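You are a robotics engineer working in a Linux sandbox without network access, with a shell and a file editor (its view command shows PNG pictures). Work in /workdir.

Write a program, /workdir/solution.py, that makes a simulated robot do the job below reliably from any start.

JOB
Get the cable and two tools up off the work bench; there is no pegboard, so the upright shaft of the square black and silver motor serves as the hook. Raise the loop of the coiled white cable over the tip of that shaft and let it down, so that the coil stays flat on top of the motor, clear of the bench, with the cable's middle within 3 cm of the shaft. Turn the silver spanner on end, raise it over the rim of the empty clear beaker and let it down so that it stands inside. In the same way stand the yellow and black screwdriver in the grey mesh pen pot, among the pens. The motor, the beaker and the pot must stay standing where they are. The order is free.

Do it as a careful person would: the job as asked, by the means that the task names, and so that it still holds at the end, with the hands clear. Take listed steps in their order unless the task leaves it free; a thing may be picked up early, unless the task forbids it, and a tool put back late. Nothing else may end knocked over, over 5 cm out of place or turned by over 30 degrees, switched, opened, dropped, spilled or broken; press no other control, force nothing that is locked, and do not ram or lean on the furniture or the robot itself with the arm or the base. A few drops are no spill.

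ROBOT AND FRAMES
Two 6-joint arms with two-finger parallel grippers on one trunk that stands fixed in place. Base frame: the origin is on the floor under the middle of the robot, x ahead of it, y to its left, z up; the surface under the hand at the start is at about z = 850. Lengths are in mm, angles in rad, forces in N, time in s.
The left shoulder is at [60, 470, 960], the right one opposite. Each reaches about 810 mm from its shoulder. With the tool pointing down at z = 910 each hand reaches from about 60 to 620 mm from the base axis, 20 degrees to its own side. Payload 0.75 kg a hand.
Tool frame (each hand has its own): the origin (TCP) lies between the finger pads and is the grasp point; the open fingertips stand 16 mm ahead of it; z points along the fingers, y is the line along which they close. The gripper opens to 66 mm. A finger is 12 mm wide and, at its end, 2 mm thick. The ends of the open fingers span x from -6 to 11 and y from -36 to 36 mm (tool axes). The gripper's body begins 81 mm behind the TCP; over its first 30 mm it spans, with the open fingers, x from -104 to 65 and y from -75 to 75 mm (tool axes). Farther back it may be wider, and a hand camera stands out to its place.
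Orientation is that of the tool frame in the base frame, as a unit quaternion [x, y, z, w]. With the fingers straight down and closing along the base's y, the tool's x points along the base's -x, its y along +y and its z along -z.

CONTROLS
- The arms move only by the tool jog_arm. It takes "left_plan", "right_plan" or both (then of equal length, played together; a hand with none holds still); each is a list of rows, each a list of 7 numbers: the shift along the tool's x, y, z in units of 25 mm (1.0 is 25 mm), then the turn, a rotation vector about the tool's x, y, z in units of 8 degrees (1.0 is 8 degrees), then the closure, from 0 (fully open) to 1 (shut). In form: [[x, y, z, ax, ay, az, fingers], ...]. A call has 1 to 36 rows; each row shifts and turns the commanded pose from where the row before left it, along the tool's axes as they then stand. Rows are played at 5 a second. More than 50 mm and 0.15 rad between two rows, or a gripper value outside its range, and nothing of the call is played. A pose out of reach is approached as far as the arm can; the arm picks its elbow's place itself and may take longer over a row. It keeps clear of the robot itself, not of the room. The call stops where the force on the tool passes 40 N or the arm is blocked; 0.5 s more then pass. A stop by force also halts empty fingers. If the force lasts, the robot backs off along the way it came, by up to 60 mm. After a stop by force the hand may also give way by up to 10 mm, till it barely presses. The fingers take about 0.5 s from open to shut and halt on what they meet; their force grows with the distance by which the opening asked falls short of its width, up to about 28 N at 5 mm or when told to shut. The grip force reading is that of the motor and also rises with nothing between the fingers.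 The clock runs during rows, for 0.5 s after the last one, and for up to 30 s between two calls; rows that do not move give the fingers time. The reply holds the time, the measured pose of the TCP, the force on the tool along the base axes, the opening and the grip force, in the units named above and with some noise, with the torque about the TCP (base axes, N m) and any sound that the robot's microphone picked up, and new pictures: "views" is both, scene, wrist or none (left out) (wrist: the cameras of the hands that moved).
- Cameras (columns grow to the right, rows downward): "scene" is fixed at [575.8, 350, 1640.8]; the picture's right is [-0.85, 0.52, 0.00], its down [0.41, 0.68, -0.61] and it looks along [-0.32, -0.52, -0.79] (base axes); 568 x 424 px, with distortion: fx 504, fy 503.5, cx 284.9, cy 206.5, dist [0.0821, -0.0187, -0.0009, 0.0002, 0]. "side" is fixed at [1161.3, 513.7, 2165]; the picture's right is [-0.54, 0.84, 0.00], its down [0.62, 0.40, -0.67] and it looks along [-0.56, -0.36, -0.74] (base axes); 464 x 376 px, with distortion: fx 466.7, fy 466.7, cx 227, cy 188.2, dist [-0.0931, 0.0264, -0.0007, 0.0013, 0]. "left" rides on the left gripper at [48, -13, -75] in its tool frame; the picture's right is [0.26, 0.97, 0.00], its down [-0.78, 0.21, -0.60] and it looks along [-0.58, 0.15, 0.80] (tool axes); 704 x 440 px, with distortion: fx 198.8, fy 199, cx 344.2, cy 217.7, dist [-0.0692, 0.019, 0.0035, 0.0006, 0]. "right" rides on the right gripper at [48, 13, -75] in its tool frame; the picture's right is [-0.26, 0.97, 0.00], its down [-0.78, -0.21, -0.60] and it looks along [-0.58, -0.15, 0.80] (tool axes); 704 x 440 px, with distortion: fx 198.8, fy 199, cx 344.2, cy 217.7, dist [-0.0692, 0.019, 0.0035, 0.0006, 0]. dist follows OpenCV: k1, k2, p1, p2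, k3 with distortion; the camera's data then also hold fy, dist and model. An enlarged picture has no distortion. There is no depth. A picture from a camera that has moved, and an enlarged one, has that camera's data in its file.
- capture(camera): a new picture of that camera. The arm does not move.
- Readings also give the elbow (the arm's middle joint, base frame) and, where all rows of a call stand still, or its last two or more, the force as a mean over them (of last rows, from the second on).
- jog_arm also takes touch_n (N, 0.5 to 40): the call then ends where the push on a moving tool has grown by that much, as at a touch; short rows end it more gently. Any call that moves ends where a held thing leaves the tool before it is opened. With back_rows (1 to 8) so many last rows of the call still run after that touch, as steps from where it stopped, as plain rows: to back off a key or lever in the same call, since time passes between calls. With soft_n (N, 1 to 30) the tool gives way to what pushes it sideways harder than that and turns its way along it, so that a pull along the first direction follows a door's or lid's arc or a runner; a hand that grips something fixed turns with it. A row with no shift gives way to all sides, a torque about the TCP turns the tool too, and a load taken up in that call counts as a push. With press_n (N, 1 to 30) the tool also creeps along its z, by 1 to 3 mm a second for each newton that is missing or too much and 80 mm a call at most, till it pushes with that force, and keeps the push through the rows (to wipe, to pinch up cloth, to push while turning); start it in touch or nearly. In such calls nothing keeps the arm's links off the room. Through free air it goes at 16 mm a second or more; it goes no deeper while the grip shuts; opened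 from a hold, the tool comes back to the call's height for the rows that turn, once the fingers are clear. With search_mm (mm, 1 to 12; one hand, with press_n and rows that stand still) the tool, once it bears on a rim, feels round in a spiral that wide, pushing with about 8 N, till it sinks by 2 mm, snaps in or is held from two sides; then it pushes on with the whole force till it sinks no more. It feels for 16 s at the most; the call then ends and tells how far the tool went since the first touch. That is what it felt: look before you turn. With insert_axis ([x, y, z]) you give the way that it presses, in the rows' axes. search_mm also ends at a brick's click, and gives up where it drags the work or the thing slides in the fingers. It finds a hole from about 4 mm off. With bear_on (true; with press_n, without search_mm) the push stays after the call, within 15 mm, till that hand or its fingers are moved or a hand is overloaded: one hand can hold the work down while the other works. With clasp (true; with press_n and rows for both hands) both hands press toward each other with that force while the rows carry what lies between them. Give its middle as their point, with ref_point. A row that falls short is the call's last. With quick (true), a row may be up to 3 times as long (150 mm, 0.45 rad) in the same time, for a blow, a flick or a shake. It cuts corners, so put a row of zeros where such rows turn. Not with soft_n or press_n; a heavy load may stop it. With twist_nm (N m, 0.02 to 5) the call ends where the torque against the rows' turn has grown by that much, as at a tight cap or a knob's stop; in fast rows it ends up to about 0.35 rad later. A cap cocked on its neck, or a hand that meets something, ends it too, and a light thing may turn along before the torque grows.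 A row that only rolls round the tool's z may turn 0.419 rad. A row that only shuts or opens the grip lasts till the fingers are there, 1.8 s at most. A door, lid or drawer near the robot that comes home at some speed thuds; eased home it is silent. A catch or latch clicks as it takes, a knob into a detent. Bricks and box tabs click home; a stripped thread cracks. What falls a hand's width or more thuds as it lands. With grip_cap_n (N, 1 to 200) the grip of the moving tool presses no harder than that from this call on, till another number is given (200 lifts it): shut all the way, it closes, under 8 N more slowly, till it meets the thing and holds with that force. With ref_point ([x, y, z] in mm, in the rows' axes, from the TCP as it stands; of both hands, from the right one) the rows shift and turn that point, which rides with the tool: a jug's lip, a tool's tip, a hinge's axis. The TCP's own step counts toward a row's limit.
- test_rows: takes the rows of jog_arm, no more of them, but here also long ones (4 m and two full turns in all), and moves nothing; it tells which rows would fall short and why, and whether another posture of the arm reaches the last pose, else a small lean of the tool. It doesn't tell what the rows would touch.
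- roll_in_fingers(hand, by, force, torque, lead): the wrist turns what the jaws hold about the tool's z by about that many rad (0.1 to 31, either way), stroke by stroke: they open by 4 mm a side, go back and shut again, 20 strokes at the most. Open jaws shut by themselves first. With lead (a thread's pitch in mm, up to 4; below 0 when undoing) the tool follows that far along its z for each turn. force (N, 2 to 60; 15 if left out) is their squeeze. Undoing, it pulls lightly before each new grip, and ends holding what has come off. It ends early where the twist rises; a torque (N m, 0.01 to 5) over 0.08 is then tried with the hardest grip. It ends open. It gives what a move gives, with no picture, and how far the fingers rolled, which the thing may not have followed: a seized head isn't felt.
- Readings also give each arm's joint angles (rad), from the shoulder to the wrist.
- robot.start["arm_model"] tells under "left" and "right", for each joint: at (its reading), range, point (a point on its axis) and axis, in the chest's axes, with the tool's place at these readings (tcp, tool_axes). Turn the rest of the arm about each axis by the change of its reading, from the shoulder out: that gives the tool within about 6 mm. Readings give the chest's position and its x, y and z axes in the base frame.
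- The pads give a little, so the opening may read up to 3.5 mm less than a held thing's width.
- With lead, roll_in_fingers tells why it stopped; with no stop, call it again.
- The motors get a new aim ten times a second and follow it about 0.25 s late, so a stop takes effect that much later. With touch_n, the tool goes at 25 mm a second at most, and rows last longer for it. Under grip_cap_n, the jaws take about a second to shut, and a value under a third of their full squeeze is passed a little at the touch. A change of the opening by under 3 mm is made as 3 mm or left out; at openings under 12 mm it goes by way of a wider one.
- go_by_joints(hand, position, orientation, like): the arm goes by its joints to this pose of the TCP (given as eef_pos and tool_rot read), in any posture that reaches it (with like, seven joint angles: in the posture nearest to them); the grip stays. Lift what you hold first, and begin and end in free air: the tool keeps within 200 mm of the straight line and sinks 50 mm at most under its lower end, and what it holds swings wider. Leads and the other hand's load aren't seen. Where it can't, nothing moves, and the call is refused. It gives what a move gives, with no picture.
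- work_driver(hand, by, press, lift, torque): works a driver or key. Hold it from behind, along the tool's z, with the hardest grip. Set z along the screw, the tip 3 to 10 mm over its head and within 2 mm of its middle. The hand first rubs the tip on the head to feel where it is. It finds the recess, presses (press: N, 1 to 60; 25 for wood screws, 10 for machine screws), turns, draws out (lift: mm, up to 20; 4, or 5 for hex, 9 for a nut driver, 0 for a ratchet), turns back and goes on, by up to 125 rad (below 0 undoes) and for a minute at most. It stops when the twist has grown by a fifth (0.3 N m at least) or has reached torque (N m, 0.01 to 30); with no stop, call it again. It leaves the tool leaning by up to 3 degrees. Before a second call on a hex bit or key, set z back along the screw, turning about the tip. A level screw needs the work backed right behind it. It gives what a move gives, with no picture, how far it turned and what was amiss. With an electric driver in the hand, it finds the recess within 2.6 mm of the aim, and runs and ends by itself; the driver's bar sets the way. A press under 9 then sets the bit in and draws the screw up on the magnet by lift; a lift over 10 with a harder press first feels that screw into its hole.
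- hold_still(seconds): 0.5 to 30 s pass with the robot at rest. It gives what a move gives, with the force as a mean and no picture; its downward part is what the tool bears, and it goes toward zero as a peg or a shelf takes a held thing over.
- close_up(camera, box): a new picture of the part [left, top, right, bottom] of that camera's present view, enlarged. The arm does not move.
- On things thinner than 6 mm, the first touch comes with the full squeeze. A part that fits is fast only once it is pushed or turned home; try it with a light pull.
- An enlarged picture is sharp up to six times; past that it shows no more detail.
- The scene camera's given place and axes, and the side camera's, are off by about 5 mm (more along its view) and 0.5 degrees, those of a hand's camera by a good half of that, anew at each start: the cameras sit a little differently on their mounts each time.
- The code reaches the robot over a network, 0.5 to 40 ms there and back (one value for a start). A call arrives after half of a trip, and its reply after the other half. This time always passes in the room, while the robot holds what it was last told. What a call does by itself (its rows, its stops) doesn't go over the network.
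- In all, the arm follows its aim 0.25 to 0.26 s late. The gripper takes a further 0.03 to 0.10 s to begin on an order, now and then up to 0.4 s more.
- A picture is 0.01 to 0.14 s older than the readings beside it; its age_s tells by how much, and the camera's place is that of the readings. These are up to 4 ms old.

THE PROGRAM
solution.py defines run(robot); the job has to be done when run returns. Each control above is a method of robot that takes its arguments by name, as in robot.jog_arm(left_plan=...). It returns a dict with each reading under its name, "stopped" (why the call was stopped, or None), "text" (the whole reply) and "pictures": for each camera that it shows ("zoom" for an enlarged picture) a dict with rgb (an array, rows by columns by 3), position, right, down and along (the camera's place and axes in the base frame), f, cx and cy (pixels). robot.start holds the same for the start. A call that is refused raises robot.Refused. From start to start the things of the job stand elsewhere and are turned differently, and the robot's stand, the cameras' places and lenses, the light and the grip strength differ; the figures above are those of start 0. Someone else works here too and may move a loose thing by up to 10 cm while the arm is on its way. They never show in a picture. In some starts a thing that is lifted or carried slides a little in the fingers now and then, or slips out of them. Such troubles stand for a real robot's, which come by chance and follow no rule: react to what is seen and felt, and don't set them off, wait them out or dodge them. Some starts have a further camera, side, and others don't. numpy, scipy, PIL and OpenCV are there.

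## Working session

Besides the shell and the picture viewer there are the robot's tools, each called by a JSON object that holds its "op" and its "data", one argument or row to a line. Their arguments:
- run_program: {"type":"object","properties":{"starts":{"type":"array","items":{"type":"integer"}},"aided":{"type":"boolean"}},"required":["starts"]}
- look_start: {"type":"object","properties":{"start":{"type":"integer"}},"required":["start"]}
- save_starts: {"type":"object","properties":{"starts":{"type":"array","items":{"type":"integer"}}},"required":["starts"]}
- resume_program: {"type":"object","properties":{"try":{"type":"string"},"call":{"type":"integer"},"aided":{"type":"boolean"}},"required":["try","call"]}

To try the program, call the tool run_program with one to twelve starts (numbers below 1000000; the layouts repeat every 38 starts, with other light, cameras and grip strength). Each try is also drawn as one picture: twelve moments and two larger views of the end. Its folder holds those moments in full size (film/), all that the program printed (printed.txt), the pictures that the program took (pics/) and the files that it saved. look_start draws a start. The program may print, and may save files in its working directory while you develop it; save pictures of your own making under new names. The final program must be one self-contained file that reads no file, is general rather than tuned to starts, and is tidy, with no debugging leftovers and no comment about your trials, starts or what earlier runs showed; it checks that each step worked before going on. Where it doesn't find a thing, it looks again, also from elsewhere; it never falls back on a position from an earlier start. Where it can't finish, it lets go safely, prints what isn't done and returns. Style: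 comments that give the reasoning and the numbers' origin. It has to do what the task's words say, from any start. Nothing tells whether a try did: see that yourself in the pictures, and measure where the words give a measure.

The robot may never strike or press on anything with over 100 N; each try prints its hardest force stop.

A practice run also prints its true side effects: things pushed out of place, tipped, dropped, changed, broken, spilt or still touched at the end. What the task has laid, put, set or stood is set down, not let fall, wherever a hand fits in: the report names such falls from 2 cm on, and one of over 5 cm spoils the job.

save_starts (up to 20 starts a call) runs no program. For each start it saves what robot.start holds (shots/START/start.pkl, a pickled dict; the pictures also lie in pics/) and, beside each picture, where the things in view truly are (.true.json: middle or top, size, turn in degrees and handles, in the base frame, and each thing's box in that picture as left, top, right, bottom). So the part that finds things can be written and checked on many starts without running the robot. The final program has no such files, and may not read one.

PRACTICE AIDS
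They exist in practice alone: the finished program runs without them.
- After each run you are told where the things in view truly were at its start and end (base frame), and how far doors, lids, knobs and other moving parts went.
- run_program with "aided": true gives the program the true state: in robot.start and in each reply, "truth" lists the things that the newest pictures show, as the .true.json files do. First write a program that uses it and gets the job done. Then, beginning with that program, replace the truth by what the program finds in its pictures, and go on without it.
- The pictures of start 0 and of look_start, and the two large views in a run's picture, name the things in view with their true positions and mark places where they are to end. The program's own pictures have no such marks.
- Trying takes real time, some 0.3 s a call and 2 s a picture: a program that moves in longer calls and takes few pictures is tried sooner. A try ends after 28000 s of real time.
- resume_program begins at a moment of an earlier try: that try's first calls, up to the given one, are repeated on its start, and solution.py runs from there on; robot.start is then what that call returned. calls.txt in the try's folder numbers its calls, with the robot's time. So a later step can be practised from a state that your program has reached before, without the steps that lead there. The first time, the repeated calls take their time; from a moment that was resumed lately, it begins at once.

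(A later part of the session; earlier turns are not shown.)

{"op": "run_program", "data": {
  "starts": [19,20,23,25,30,33,4,13],
  "aided": true
}}

```text
start 19: the program ran to its end; ended at 423 s after 245 calls; force stops 0; side effects: none; picture: runs/017_start19/film.png
truly, at the start (base frame, mm): coiled cable middle [326.0, 82.0, 857.0], turned -90.0 degrees; servo motor middle [419.0, -61.0, 897.0], turned -139.0 degrees; spanner middle [264.0, -194.0, 854.0], turned -66.0 degrees; beaker top [413.0, -322.0, 854.0], turned -123.0 degrees; cross screwdriver middle [310.0, 224.0, 865.0], turned -27.0 degrees; pen pot top [449.0, 69.0, 854.0], turned 164.0 degrees; ballpoint pen middle [429.0, 50.0, 924.0], turned 164.0 degrees; ballpoint pen middle [442.0, 96.0, 924.0], turned 165.0 degrees; lab beaker middle [414.0, -321.0, 897.0], turned -123.0 degrees; turntable switch middle [522.0, -230.0, 905.0], turned to -25.0 degrees (shut -25.0, open 25.0); ballpoint pen middle [476.0, 61.0, 924.0], turned 164.0 degrees; pen pot middle [449.0, 69.0, 899.0], turned 164.0 degrees; speed dial middle [528.0, -380.0, 910.0], turned to -50.0 degrees (shut -50.0, open 50.0); reset button middle [630.0, -115.0, 899.0], slid to -0.0 (shut 0.0, open 4.0); wooden ball middle [552.0, 135.0, 879.0], turned -90.0 degrees; roll timer switch middle [623.0, -45.0, 900.0], turned to -25.0 degrees (shut -25.0, open 25.0)
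truly, at the end (base frame, mm): coiled cable middle [326.0, 82.0, 857.0], turned -90.0 degrees; servo motor middle [419.0, -61.0, 897.0], turned -139.0 degrees; spanner middle [264.0, -194.0, 854.0], turned -66.0 degrees; cross screwdriver middle [269.0, 239.0, 865.0], turned -8.0 degrees; pen pot top [449.0, 69.0, 854.0], turned 164.0 degrees; lab beaker middle [414.0, -321.0, 897.0], turned -123.0 degrees; hex key middle [360.0, -464.0, 853.0], turned -90.0 degrees; ballpoint pen middle [442.0, 96.0, 924.0], turned 165.0 degrees; jar lid middle [290.0, 630.0, 949.0], turned -90.0 degrees; ballpoint pen middle [429.0, 50.0, 924.0], turned 164.0 degrees; turntable switch middle [522.0, -230.0, 905.0], turned to -25.0 degrees (shut -25.0, open 25.0); speed dial middle [528.0, -380.0, 910.0], turned to -50.0 degrees (shut -50.0, open 50.0); pen pot middle [449.0, 69.0, 899.0], turned 164.0 degrees; bead jar middle [290.0, 630.0, 901.0], turned -90.0 degrees; ballpoint pen middle [476.0, 61.0, 924.0], turned 164.0 degrees; bench scale tare button middle [514.0, 395.0, 869.0], slid to -0.0 (shut 0.0, open 2.0)
truly, parts that move: turntable switch turns from -25 (shut) to 25 (open) degrees: -25 at the start, -25 to -25 on the way, -25 at the end; speed dial turns from -50 (shut) to 50 (open) degrees: -50 at the start, -50 to -50 on the way, -50 at the end; reset button slides from 0 (shut) to 4 (open) mm: -0 at the start, -0 to -0 on the way, -0 at the end; roll timer switch turns from -25 (shut) to 25 (open) degrees: -25 at the start, -25 to -25 on the way, -25 at the end; grey bench drawer slides from 0 (shut) to 330 (open) mm: 0 at the start, 0 to 0 on the way, 0 at the end; bench scale tare button slides from 0 (shut) to 2 (open) mm: -0 at the start, -0 to -0 on the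 way, -0 at the end
Setback: the left arm was stopped in row 11 (left hand): the held thing left the tool; the commanded pose is now the measured one.
Setback: the screwdriver is not between the fingers.
Setback: the screwdriver is not between the fingers.
Setback: the screwdriver is not between the fingers.
Setback: the screwdriver is not between the fingers.
Setback: the screwdriver is not between the fingers.
Setback: the screwdriver is not between the fingers.
Setback: the screwdriver is not between the fingers.
Setback: the screwdriver is not between the fingers.
Not done: the cable is not at the motor.
Not done: the spanner is not at the beaker.
Not done: the screwdriver is not at the pot.

start 20: the program ran to its end; ended at 101 s after 53 calls; force stops 0; side effects: none; picture: runs/017_start20/film.png
truly, at the start (base frame, mm): coiled cable middle [248.0, -17.0, 857.0], turned -90.0 degrees; servo motor middle [448.0, -68.0, 897.0], turned -83.0 degrees; spanner middle [287.0, -201.0, 854.0], turned 102.0 degrees; beaker top [424.0, -195.0, 854.0], turned -81.0 degrees; cross screwdriver middle [326.0, 207.0, 865.0], turned 20.0 degrees; pen pot top [387.0, 45.0, 854.0], turned -69.0 degrees; lab beaker middle [424.0, -193.0, 897.0], turned -81.0 degrees; ballpoint pen middle [377.0, 71.0, 924.0], turned -69.0 degrees; ballpoint pen middle [369.0, 23.0, 924.0], turned -69.0 degrees; ballpoint pen middle [415.0, 40.0, 924.0], turned -70.0 degrees; pen pot middle [387.0, 45.0, 899.0], turned -69.0 degrees; turntable switch middle [522.0, -180.0, 905.0], turned to -25.0 degrees (shut -25.0, open 25.0); speed dial middle [528.0, -330.0, 910.0], turned to -50.0 degrees (shut -50.0, open 50.0); wooden ball middle [499.0, 149.0, 879.0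], turned -90.0 degrees; blue ball middle [499.0, 225.0, 882.0], turned -90.0 degrees; hex key middle [307.0, -450.0, 853.0], turned -90.0 degrees
truly, at the end (base frame, mm): coiled cable middle [248.0, -17.0, 857.0], turned -90.0 degrees; servo motor middle [448.0, -68.0, 897.0], turned -83.0 degrees; spanner middle [287.0, -201.0, 854.0], turned 102.0 degrees; beaker top [424.0, -195.0, 854.0], turned -81.0 degrees; cross screwdriver middle [387.0, 28.0, 942.0], turned 96.0 degrees; pen pot top [387.0, 45.0, 854.0], turned -69.0 degrees; hex key middle [307.0, -450.0, 853.0], turned -90.0 degrees; ballpoint pen middle [377.0, 71.0, 924.0], turned -70.0 degrees; lab beaker middle [424.0, -193.0, 897.0], turned -81.0 degrees; ballpoint pen middle [369.0, 23.0, 924.0], turned -69.0 degrees; red ball middle [499.0, 301.0, 884.0], turned -90.0 degrees; ballpoint pen middle [415.0, 40.0, 924.0], turned -70.0 degrees; pen pot middle [387.0, 45.0, 899.0], turned -69.0 degrees; blue ball middle [499.0, 225.0, 882.0], turned -90.0 degrees; speed dial middle [528.0, -330.0, 910.0], turned to -50.0 degrees (shut -50.0, open 50.0); wooden ball middle [499.0, 149.0, 879.0], turned -90.0 degrees
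truly, parts that move: turntable switch turns from -25 (shut) to 25 (open) degrees: -25 at the start, -25 to -25 on the way, -25 at the end; speed dial turns from -50 (shut) to 50 (open) degrees: -50 at the start, -50 to -50 on the way, -50 at the end; reset button slides from 0 (shut) to 4 (open) mm: -0 at the start, -0 to -0 on the way, -0 at the end; roll timer switch turns from -25 (shut) to 25 (open) degrees: -25 at the start, -25 to -25 on the way, -25 at the end
Not done: the cable is not at the motor.
Not done: the spanner is not at the beaker.
The screwdriver is in its place at the pot.

start 23: the program ran to its end; ended at 92 s after 41 calls; force stops 0; side effects: none; picture: runs/017_start23/film.png
truly, at the start (base frame, mm): coiled cable middle [319.0, 0.0, 857.0], turned -90.0 degrees; servo motor middle [416.0, -72.0, 897.0], turned 43.0 degrees; spanner middle [274.0, -292.0, 854.0], turned 111.0 degrees; beaker top [383.0, -344.0, 854.0], turned 93.0 degrees; cross screwdriver middle [308.0, 333.0, 865.0], turned -107.0 degrees; pen pot top [426.0, 207.0, 854.0], turned 121.0 degrees; ballpoint pen middle [398.0, 207.0, 924.0], turned 120.0 degrees; ballpoint pen middle [440.0, 183.0, 924.0], turned 121.0 degrees; ballpoint pen middle [440.0, 232.0, 924.0], turned 121.0 degrees; pen pot middle [426.0, 207.0, 899.0], turned 121.0 degrees; lab beaker middle [383.0, -346.0, 897.0], turned 93.0 degrees; turntable switch middle [522.0, -230.0, 905.0], turned to -25.0 degrees (shut -25.0, open 25.0); wooden ball middle [552.0, 145.0, 879.0], turned -90.0 degrees; blue ball middle [552.0, 221.0, 882.0], turned -90.0 degrees; red ball middle [552.0, 297.0, 884.0], turned -90.0 degrees; ball tray middle [590.0, 221.0, 863.0], turned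 -90.0 degrees
truly, at the end (base frame, mm): coiled cable middle [319.0, 0.0, 857.0], turned -90.0 degrees; servo motor middle [416.0, -72.0, 897.0], turned 43.0 degrees; spanner middle [274.0, -292.0, 854.0], turned 111.0 degrees; beaker top [383.0, -344.0, 854.0], turned 93.0 degrees; cross screwdriver middle [440.0, 201.0, 944.0], turned 148.0 degrees; pen pot top [425.0, 207.0, 854.0], turned 121.0 degrees; lab beaker middle [383.0, -346.0, 897.0], turned 93.0 degrees; ballpoint pen middle [422.0, 185.0, 921.0], turned 116.0 degrees; ballpoint pen middle [450.0, 214.0, 923.0], turned 122.0 degrees; ballpoint pen middle [440.0, 184.0, 923.0], turned 124.0 degrees; pen pot middle [425.0, 207.0, 899.0], turned 121.0 degrees; hex key middle [360.0, -454.0, 853.0], turned -90.0 degrees; jar lid middle [290.0, 630.0, 949.0], turned -90.0 degrees; turntable switch middle [522.0, -230.0, 905.0], turned to -25.0 degrees (shut -25.0, open 25.0); speed dial middle [528.0, -380.0, 910.0], turned to -50.0 degrees (shut -50.0, open 50.0); bead jar middle [290.0, 630.0, 901.0], turned -90.0 degrees
truly, parts that move: turntable switch turns from -25 (shut) to 25 (open) degrees: -25 at the start, -25 to -25 on the way, -25 at the end; speed dial turns from -50 (shut) to 50 (open) degrees: -50 at the start, -50 to -50 on the way, -50 at the end; reset button slides from 0 (shut) to 4 (open) mm: -0 at the start, -0 to -0 on the way, -0 at the end; roll timer switch turns from -25 (shut) to 25 (open) degrees: -25 at the start, -25 to -25 on the way, -25 at the end; bench scale tare button slides from 0 (shut) to 2 (open) mm: -0 at the start, -0 to -0 on the way, -0 at the end; grey bench drawer slides from 0 (shut) to 330 (open) mm: 0 at the start, 0 to 0 on the way, 0 at the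 end
Not done: the cable is not at the motor.
Not done: the spanner is not at the beaker.
The screwdriver is in its place at the pot.

start 25: the program ran to its end; ended at 102 s after 51 calls; force stops 0; side effects: none; picture: runs/017_start25/film.png
truly, at the start (base frame, mm): coiled cable middle [266.0, -166.0, 857.0], turned -90.0 degrees; servo motor middle [367.0, -128.0, 897.0], turned 107.0 degrees; spanner middle [290.0, -353.0, 854.0], turned -152.0 degrees; beaker top [358.0, -223.0, 854.0], turned 102.0 degrees; cross screwdriver middle [345.0, 195.0, 865.0], turned -82.0 degrees; pen pot top [514.0, -52.0, 854.0], turned -92.0 degrees; lab beaker middle [358.0, -225.0, 897.0], turned 102.0 degrees; speed dial middle [528.0, -330.0, 910.0], turned to -50.0 degrees (shut -50.0, open 50.0); turntable switch middle [522.0, -180.0, 905.0], turned to -25.0 degrees (shut -25.0, open 25.0); ballpoint pen middle [489.0, -65.0, 924.0], turned -91.0 degrees; ballpoint pen middle [515.0, -24.0, 924.0], turned -92.0 degrees; pen pot middle [514.0, -52.0, 899.0], turned -92.0 degrees; touch meter switch middle [533.0, -472.0, 910.0], turned to 25.0 degrees (shut -25.0, open 25.0); ballpoint pen middle [538.0, -67.0, 924.0], turned -92.0 degrees; wooden ball middle [552.0, 75.0, 879.0], turned -90.0 degrees; hex key middle [360.0, -524.0, 853.0], turned -90.0 degrees
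truly, at the end (base frame, mm): coiled cable middle [266.0, -166.0, 857.0], turned -90.0 degrees; servo motor middle [367.0, -128.0, 897.0], turned 107.0 degrees; spanner middle [290.0, -353.0, 854.0], turned -152.0 degrees; beaker top [358.0, -223.0, 854.0], turned 102.0 degrees; cross screwdriver middle [498.0, -40.0, 944.0], turned 5.0 degrees; pen pot top [515.0, -53.0, 854.0], turned -92.0 degrees; lab beaker middle [358.0, -225.0, 897.0], turned 102.0 degrees; hex key middle [360.0, -524.0, 853.0], turned -90.0 degrees; speed dial middle [528.0, -330.0, 910.0], turned to -50.0 degrees (shut -50.0, open 50.0); turntable switch middle [522.0, -180.0, 905.0], turned to -25.0 degrees (shut -25.0, open 25.0); jar lid middle [290.0, 680.0, 949.0], turned -90.0 degrees; ballpoint pen middle [490.0, -66.0, 924.0], turned -92.0 degrees; bench scale tare button middle [514.0, 445.0, 869.0], slid to -0.0 (shut 0.0, open 2.0); red ball middle [552.0, 227.0, 884.0], turned -90.0 degrees; touch meter switch middle [533.0, -472.0, 910.0], turned to 25.0 degrees (shut -25.0, open 25.0)
truly, parts that move: speed dial turns from -50 (shut) to 50 (open) degrees: -50 at the start, -50 to -50 on the way, -50 at the end; turntable switch turns from -25 (shut) to 25 (open) degrees: -25 at the start, -25 to -25 on the way, -25 at the end; touch meter switch turns from -25 (shut) to 25 (open) degrees: 25 at the start, 25 to 25 on the way, 25 at the end; turntable platter turns from 0 (shut) to 360 (open) degrees: 0 at the start, 0 to 0 on the way, 0 at the end; bench scale tare button slides from 0 (shut) to 2 (open) mm: -0 at the start, -0 to -0 on the way, -0 at the end; roll timer switch turns from -25 (shut) to 25 (open) degrees: -25 at the start, -25 to -25 on the way, -25 at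 the end; reset button slides from 0 (shut) to 4 (open) mm: -0 at the start, -0 to -0 on the way, -0 at the end
Not done: the cable is not at the motor.
Not done: the spanner is not at the beaker.
The screwdriver is in its place at the pot.

start 30: the program ran to its end; ended at 127 s after 63 calls; force stops 0; side effects: none; picture: runs/017_start30/film.png
truly, at the start (base frame, mm): coiled cable middle [470.0, -169.0, 857.0], turned -90.0 degrees; servo motor middle [558.0, -197.0, 897.0], turned -39.0 degrees; spanner middle [350.0, -302.0, 854.0], turned -176.0 degrees; beaker top [407.0, -428.0, 854.0], turned 153.0 degrees; cross screwdriver middle [384.0, 111.0, 865.0], turned -10.0 degrees; pen pot top [423.0, -24.0, 854.0], turned -70.0 degrees; ballpoint pen middle [414.0, 2.0, 924.0], turned -70.0 degrees; ballpoint pen middle [405.0, -46.0, 924.0], turned -70.0 degrees; ballpoint pen middle [450.0, -30.0, 924.0], turned -71.0 degrees; pen pot middle [423.0, -24.0, 899.0], turned -70.0 degrees; lab beaker middle [409.0, -429.0, 897.0], turned 153.0 degrees; blue ball middle [552.0, 51.0, 882.0], turned -90.0 degrees; wooden ball middle [552.0, -25.0, 879.0], turned -90.0 degrees; red ball middle [552.0, 127.0, 884.0], turned -90.0 degrees; turntable switch middle [522.0, -280.0, 905.0], turned to -25.0 degrees (shut -25.0, open 25.0); ball tray middle [590.0, 52.0, 863.0], turned -90.0 degrees
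truly, at the end (base frame, mm): coiled cable middle [470.0, -169.0, 857.0], turned -90.0 degrees; servo motor middle [558.0, -197.0, 897.0], turned -39.0 degrees; spanner middle [350.0, -302.0, 854.0], turned -176.0 degrees; beaker top [407.0, -428.0, 854.0], turned 153.0 degrees; cross screwdriver middle [428.0, -3.0, 941.0], turned -84.0 degrees; pen pot top [423.0, -24.0, 854.0], turned -70.0 degrees; jar lid middle [290.0, 580.0, 949.0], turned -90.0 degrees; lab beaker middle [409.0, -429.0, 897.0], turned 153.0 degrees; bead jar middle [290.0, 580.0, 901.0], turned -90.0 degrees; ballpoint pen middle [405.0, -46.0, 924.0], turned -70.0 degrees; turntable switch middle [522.0, -280.0, 905.0], turned to -25.0 degrees (shut -25.0, open 25.0); bench scale tare button middle [514.0, 345.0, 869.0], slid to -0.0 (shut 0.0, open 2.0); chequered calibration board middle [420.0, 580.0, 913.0], turned -90.0 degrees; speed dial middle [528.0, -430.0, 910.0], turned to -50.0 degrees (shut -50.0, open 50.0); ballpoint pen middle [417.0, -2.0, 921.0], turned -63.0 degrees; ballpoint pen middle [451.0, -30.0, 924.0], turned -66.0 degrees
truly, parts that move: turntable switch turns from -25 (shut) to 25 (open) degrees: -25 at the start, -25 to -25 on the way, -25 at the end; speed dial turns from -50 (shut) to 50 (open) degrees: -50 at the start, -50 to -50 on the way, -50 at the end; bench scale tare button slides from 0 (shut) to 2 (open) mm: -0 at the start, -0 to -0 on the way, -0 at the end; roll timer switch turns from -25 (shut) to 25 (open) degrees: -25 at the start, -25 to -25 on the way, -25 at the end
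Setback: the screwdriver is no longer under the hand.
Not done: the cable is not at the motor.
Not done: the spanner is not at the beaker.
The screwdriver is in its place at the pot.

start 33: the program ran to its end; ended at 88 s after 44 calls; force stops 0; side effects: none; picture: runs/017_start33/film.png
truly, at the start (base frame, mm): coiled cable middle [401.0, 43.0, 857.0], turned -90.0 degrees; servo motor middle [453.0, -123.0, 897.0], turned -176.0 degrees; spanner middle [276.0, -332.0, 854.0], turned -87.0 degrees; beaker top [386.0, -296.0, 854.0], turned 32.0 degrees; cross screwdriver middle [257.0, 189.0, 865.0], turned 89.0 degrees; pen pot top [382.0, 161.0, 854.0], turned 178.0 degrees; ballpoint pen middle [367.0, 137.0, 924.0], turned 178.0 degrees; ballpoint pen middle [369.0, 186.0, 924.0], turned 179.0 degrees; lab beaker middle [384.0, -297.0, 897.0], turned 32.0 degrees; ballpoint pen middle [410.0, 160.0, 924.0], turned 178.0 degrees; pen pot middle [382.0, 161.0, 899.0], turned 178.0 degrees; turntable switch middle [522.0, -230.0, 905.0], turned to -25.0 degrees (shut -25.0, open 25.0); speed dial middle [528.0, -380.0, 910.0], turned to -50.0 degrees (shut -50.0, open 50.0); wooden ball middle [505.0, 99.0, 879.0], turned -90.0 degrees; blue ball middle [505.0, 175.0, 882.0], turned -90.0 degrees; red ball middle [505.0, 251.0, 884.0], turned -90.0 degrees
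truly, at the end (base frame, mm): coiled cable middle [401.0, 43.0, 857.0], turned -90.0 degrees; servo motor middle [453.0, -123.0, 897.0], turned -176.0 degrees; spanner middle [276.0, -332.0, 854.0], turned -87.0 degrees; beaker top [386.0, -296.0, 854.0], turned 32.0 degrees; cross screwdriver middle [366.0, 167.0, 942.0], turned -19.0 degrees; pen pot top [382.0, 161.0, 854.0], turned 178.0 degrees; ballpoint pen middle [369.0, 185.0, 924.0], turned 179.0 degrees; lab beaker middle [384.0, -297.0, 897.0], turned 32.0 degrees; ballpoint pen middle [367.0, 137.0, 924.0], turned 178.0 degrees; ballpoint pen middle [410.0, 160.0, 924.0], turned 178.0 degrees; pen pot middle [382.0, 161.0, 899.0], turned 178.0 degrees; hex key middle [313.0, -500.0, 853.0], turned -90.0 degrees; jar lid middle [290.0, 630.0, 949.0], turned -90.0 degrees; red ball middle [505.0, 251.0, 884.0], turned -90.0 degrees; speed dial middle [528.0, -380.0, 910.0], turned to -50.0 degrees (shut -50.0, open 50.0); turntable switch middle [522.0, -230.0, 905.0], turned to -25.0 degrees (shut -25.0, open 25.0)
truly, parts that move: turntable switch turns from -25 (shut) to 25 (open) degrees: -25 at the start, -25 to -25 on the way, -25 at the end; speed dial turns from -50 (shut) to 50 (open) degrees: -50 at the start, -50 to -50 on the way, -50 at the end; reset button slides from 0 (shut) to 4 (open) mm: -0 at the start, -0 to -0 on the way, -0 at the end; roll timer switch turns from -25 (shut) to 25 (open) degrees: -25 at the start, -25 to -25 on the way, -25 at the end; grey bench drawer slides from 0 (shut) to 330 (open) mm: 0 at the start, 0 to 0 on the way, 0 at the end
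Not done: the cable is not at the motor.
Not done: the spanner is not at the beaker.
The screwdriver is in its place at the pot.

start 4: the program ran to its end; ended at 103 s after 48 calls; force stops 0; side effects: none; picture: runs/017_start4/film.png
truly, at the start (base frame, mm): coiled cable middle [321.0, -82.0, 857.0], turned -90.0 degrees; servo motor middle [416.0, -63.0, 897.0], turned -176.0 degrees; spanner middle [367.0, -288.0, 854.0], turned -128.0 degrees; beaker top [497.0, -345.0, 854.0], turned -72.0 degrees; cross screwdriver middle [420.0, 138.0, 865.0], turned -141.0 degrees; pen pot top [531.0, -54.0, 854.0], turned 98.0 degrees; ballpoint pen middle [505.0, -43.0, 924.0], turned 98.0 degrees; ballpoint pen middle [535.0, -82.0, 924.0], turned 98.0 degrees; ballpoint pen middle [553.0, -37.0, 924.0], turned 98.0 degrees; pen pot middle [531.0, -54.0, 899.0], turned 98.0 degrees; wooden ball middle [567.0, 49.0, 879.0], turned -90.0 degrees; blue ball middle [567.0, 125.0, 882.0], turned -90.0 degrees; lab beaker middle [496.0, -343.0, 897.0], turned -72.0 degrees; red ball middle [567.0, 201.0, 884.0], turned -90.0 degrees; ball tray middle [605.0, 125.0, 863.0], turned -90.0 degrees; turntable switch middle [572.0, -280.0, 905.0], turned to -25.0 degrees (shut -25.0, open 25.0)
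truly, at the end (base frame, mm): coiled cable middle [321.0, -82.0, 857.0], turned -90.0 degrees; servo motor middle [416.0, -63.0, 897.0], turned -176.0 degrees; spanner middle [367.0, -288.0, 854.0], turned -128.0 degrees; beaker top [497.0, -345.0, 854.0], turned -72.0 degrees; cross screwdriver middle [513.0, -58.0, 942.0], turned 16.0 degrees; pen pot top [531.0, -54.0, 854.0], turned 98.0 degrees; jar lid middle [340.0, 580.0, 949.0], turned -90.0 degrees; lab beaker middle [496.0, -343.0, 897.0], turned -72.0 degrees; bead jar middle [340.0, 580.0, 901.0], turned -90.0 degrees; hex key middle [375.0, -550.0, 853.0], turned -90.0 degrees; turntable switch middle [572.0, -280.0, 905.0], turned to -25.0 degrees (shut -25.0, open 25.0); chequered calibration board middle [470.0, 580.0, 913.0], turned -90.0 degrees
truly, parts that move: turntable switch turns from -25 (shut) to 25 (open) degrees: -25 at the start, -25 to -25 on the way, -25 at the end; speed dial turns from -50 (shut) to 50 (open) degrees: -50 at the start, -50 to -50 on the way, -50 at the end; bench scale tare button slides from 0 (shut) to 2 (open) mm: -0 at the start, -0 to -0 on the way, -0 at the end; grey bench drawer slides from 0 (shut) to 330 (open) mm: 0 at the start, 0 to 0 on the way, 0 at the end; roll timer switch turns from -25 (shut) to 25 (open) degrees: -25 at the start, -25 to -25 on the way, -25 at the end; reset button slides from 0 (shut) to 4 (open) mm: -0 at the start, -0 to -0 on the way, -0 at the end
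Not done: the cable is not at the motor.
Not done: the spanner is not at the beaker.
The screwdriver is in its place at the pot.

start 13: the program ran to its end; ended at 110 s after 52 calls; force stops 0; side effects: none; picture: runs/017_start13/film.png
truly, at the start (base frame, mm): coiled cable middle [383.0, -86.0, 857.0], turned -90.0 degrees; servo motor middle [498.0, 6.0, 897.0], turned 51.0 degrees; spanner middle [263.0, -219.0, 854.0], turned 101.0 degrees; beaker top [455.0, -227.0, 854.0], turned -7.0 degrees; cross screwdriver middle [338.0, 313.0, 865.0], turned 7.0 degrees; pen pot top [414.0, 217.0, 854.0], turned 61.0 degrees; ballpoint pen middle [400.0, 192.0, 924.0], turned 61.0 degrees; ballpoint pen middle [400.0, 241.0, 924.0], turned 61.0 degrees; ballpoint pen middle [442.0, 218.0, 924.0], turned 62.0 degrees; lab beaker middle [453.0, -227.0, 897.0], turned -7.0 degrees; pen pot middle [414.0, 217.0, 899.0], turned 61.0 degrees; turntable switch middle [522.0, -230.0, 905.0], turned to -25.0 degrees (shut -25.0, open 25.0); blue ball middle [552.0, 207.0, 882.0], turned -90.0 degrees; wooden ball middle [552.0, 131.0, 879.0], turned -90.0 degrees; red ball middle [552.0, 283.0, 884.0], turned -90.0 degrees; speed dial middle [528.0, -380.0, 910.0], turned to -50.0 degrees (shut -50.0, open 50.0)
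truly, at the end (base frame, mm): coiled cable middle [383.0, -86.0, 857.0], turned -90.0 degrees; servo motor middle [498.0, 6.0, 897.0], turned 51.0 degrees; spanner middle [263.0, -219.0, 854.0], turned 101.0 degrees; beaker top [455.0, -227.0, 854.0], turned -7.0 degrees; cross screwdriver middle [415.0, 196.0, 940.0], turned 84.0 degrees; pen pot top [414.0, 217.0, 854.0], turned 61.0 degrees; ballpoint pen middle [400.0, 241.0, 924.0], turned 60.0 degrees; ballpoint pen middle [401.0, 196.0, 922.0], turned 64.0 degrees; ballpoint pen middle [442.0, 216.0, 924.0], turned 61.0 degrees; pen pot middle [414.0, 217.0, 899.0], turned 61.0 degrees; hex key middle [360.0, -468.0, 853.0], turned -90.0 degrees; lab beaker middle [453.0, -227.0, 897.0], turned -7.0 degrees; jar lid middle [290.0, 630.0, 949.0], turned -90.0 degrees; turntable switch middle [522.0, -230.0, 905.0], turned to -25.0 degrees (shut -25.0, open 25.0); speed dial middle [528.0, -380.0, 910.0], turned to -50.0 degrees (shut -50.0, open 50.0); bead jar middle [290.0, 630.0, 901.0], turned -90.0 degrees
truly, parts that move: turntable switch turns from -25 (shut) to 25 (open) degrees: -25 at the start, -25 to -25 on the way, -25 at the end; speed dial turns from -50 (shut) to 50 (open) degrees: -50 at the start, -50 to -50 on the way, -50 at the end; reset button slides from 0 (shut) to 4 (open) mm: -0 at the start, -0 to -0 on the way, -0 at the end; roll timer switch turns from -25 (shut) to 25 (open) degrees: -25 at the start, -25 to -25 on the way, -25 at the end; bench scale tare button slides from 0 (shut) to 2 (open) mm: -0 at the start, -0 to -0 on the way, -0 at the end
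Not done: the cable is not at the motor.
Not done: the spanner is not at the beaker.
The screwdriver is in its place at the pot.
```

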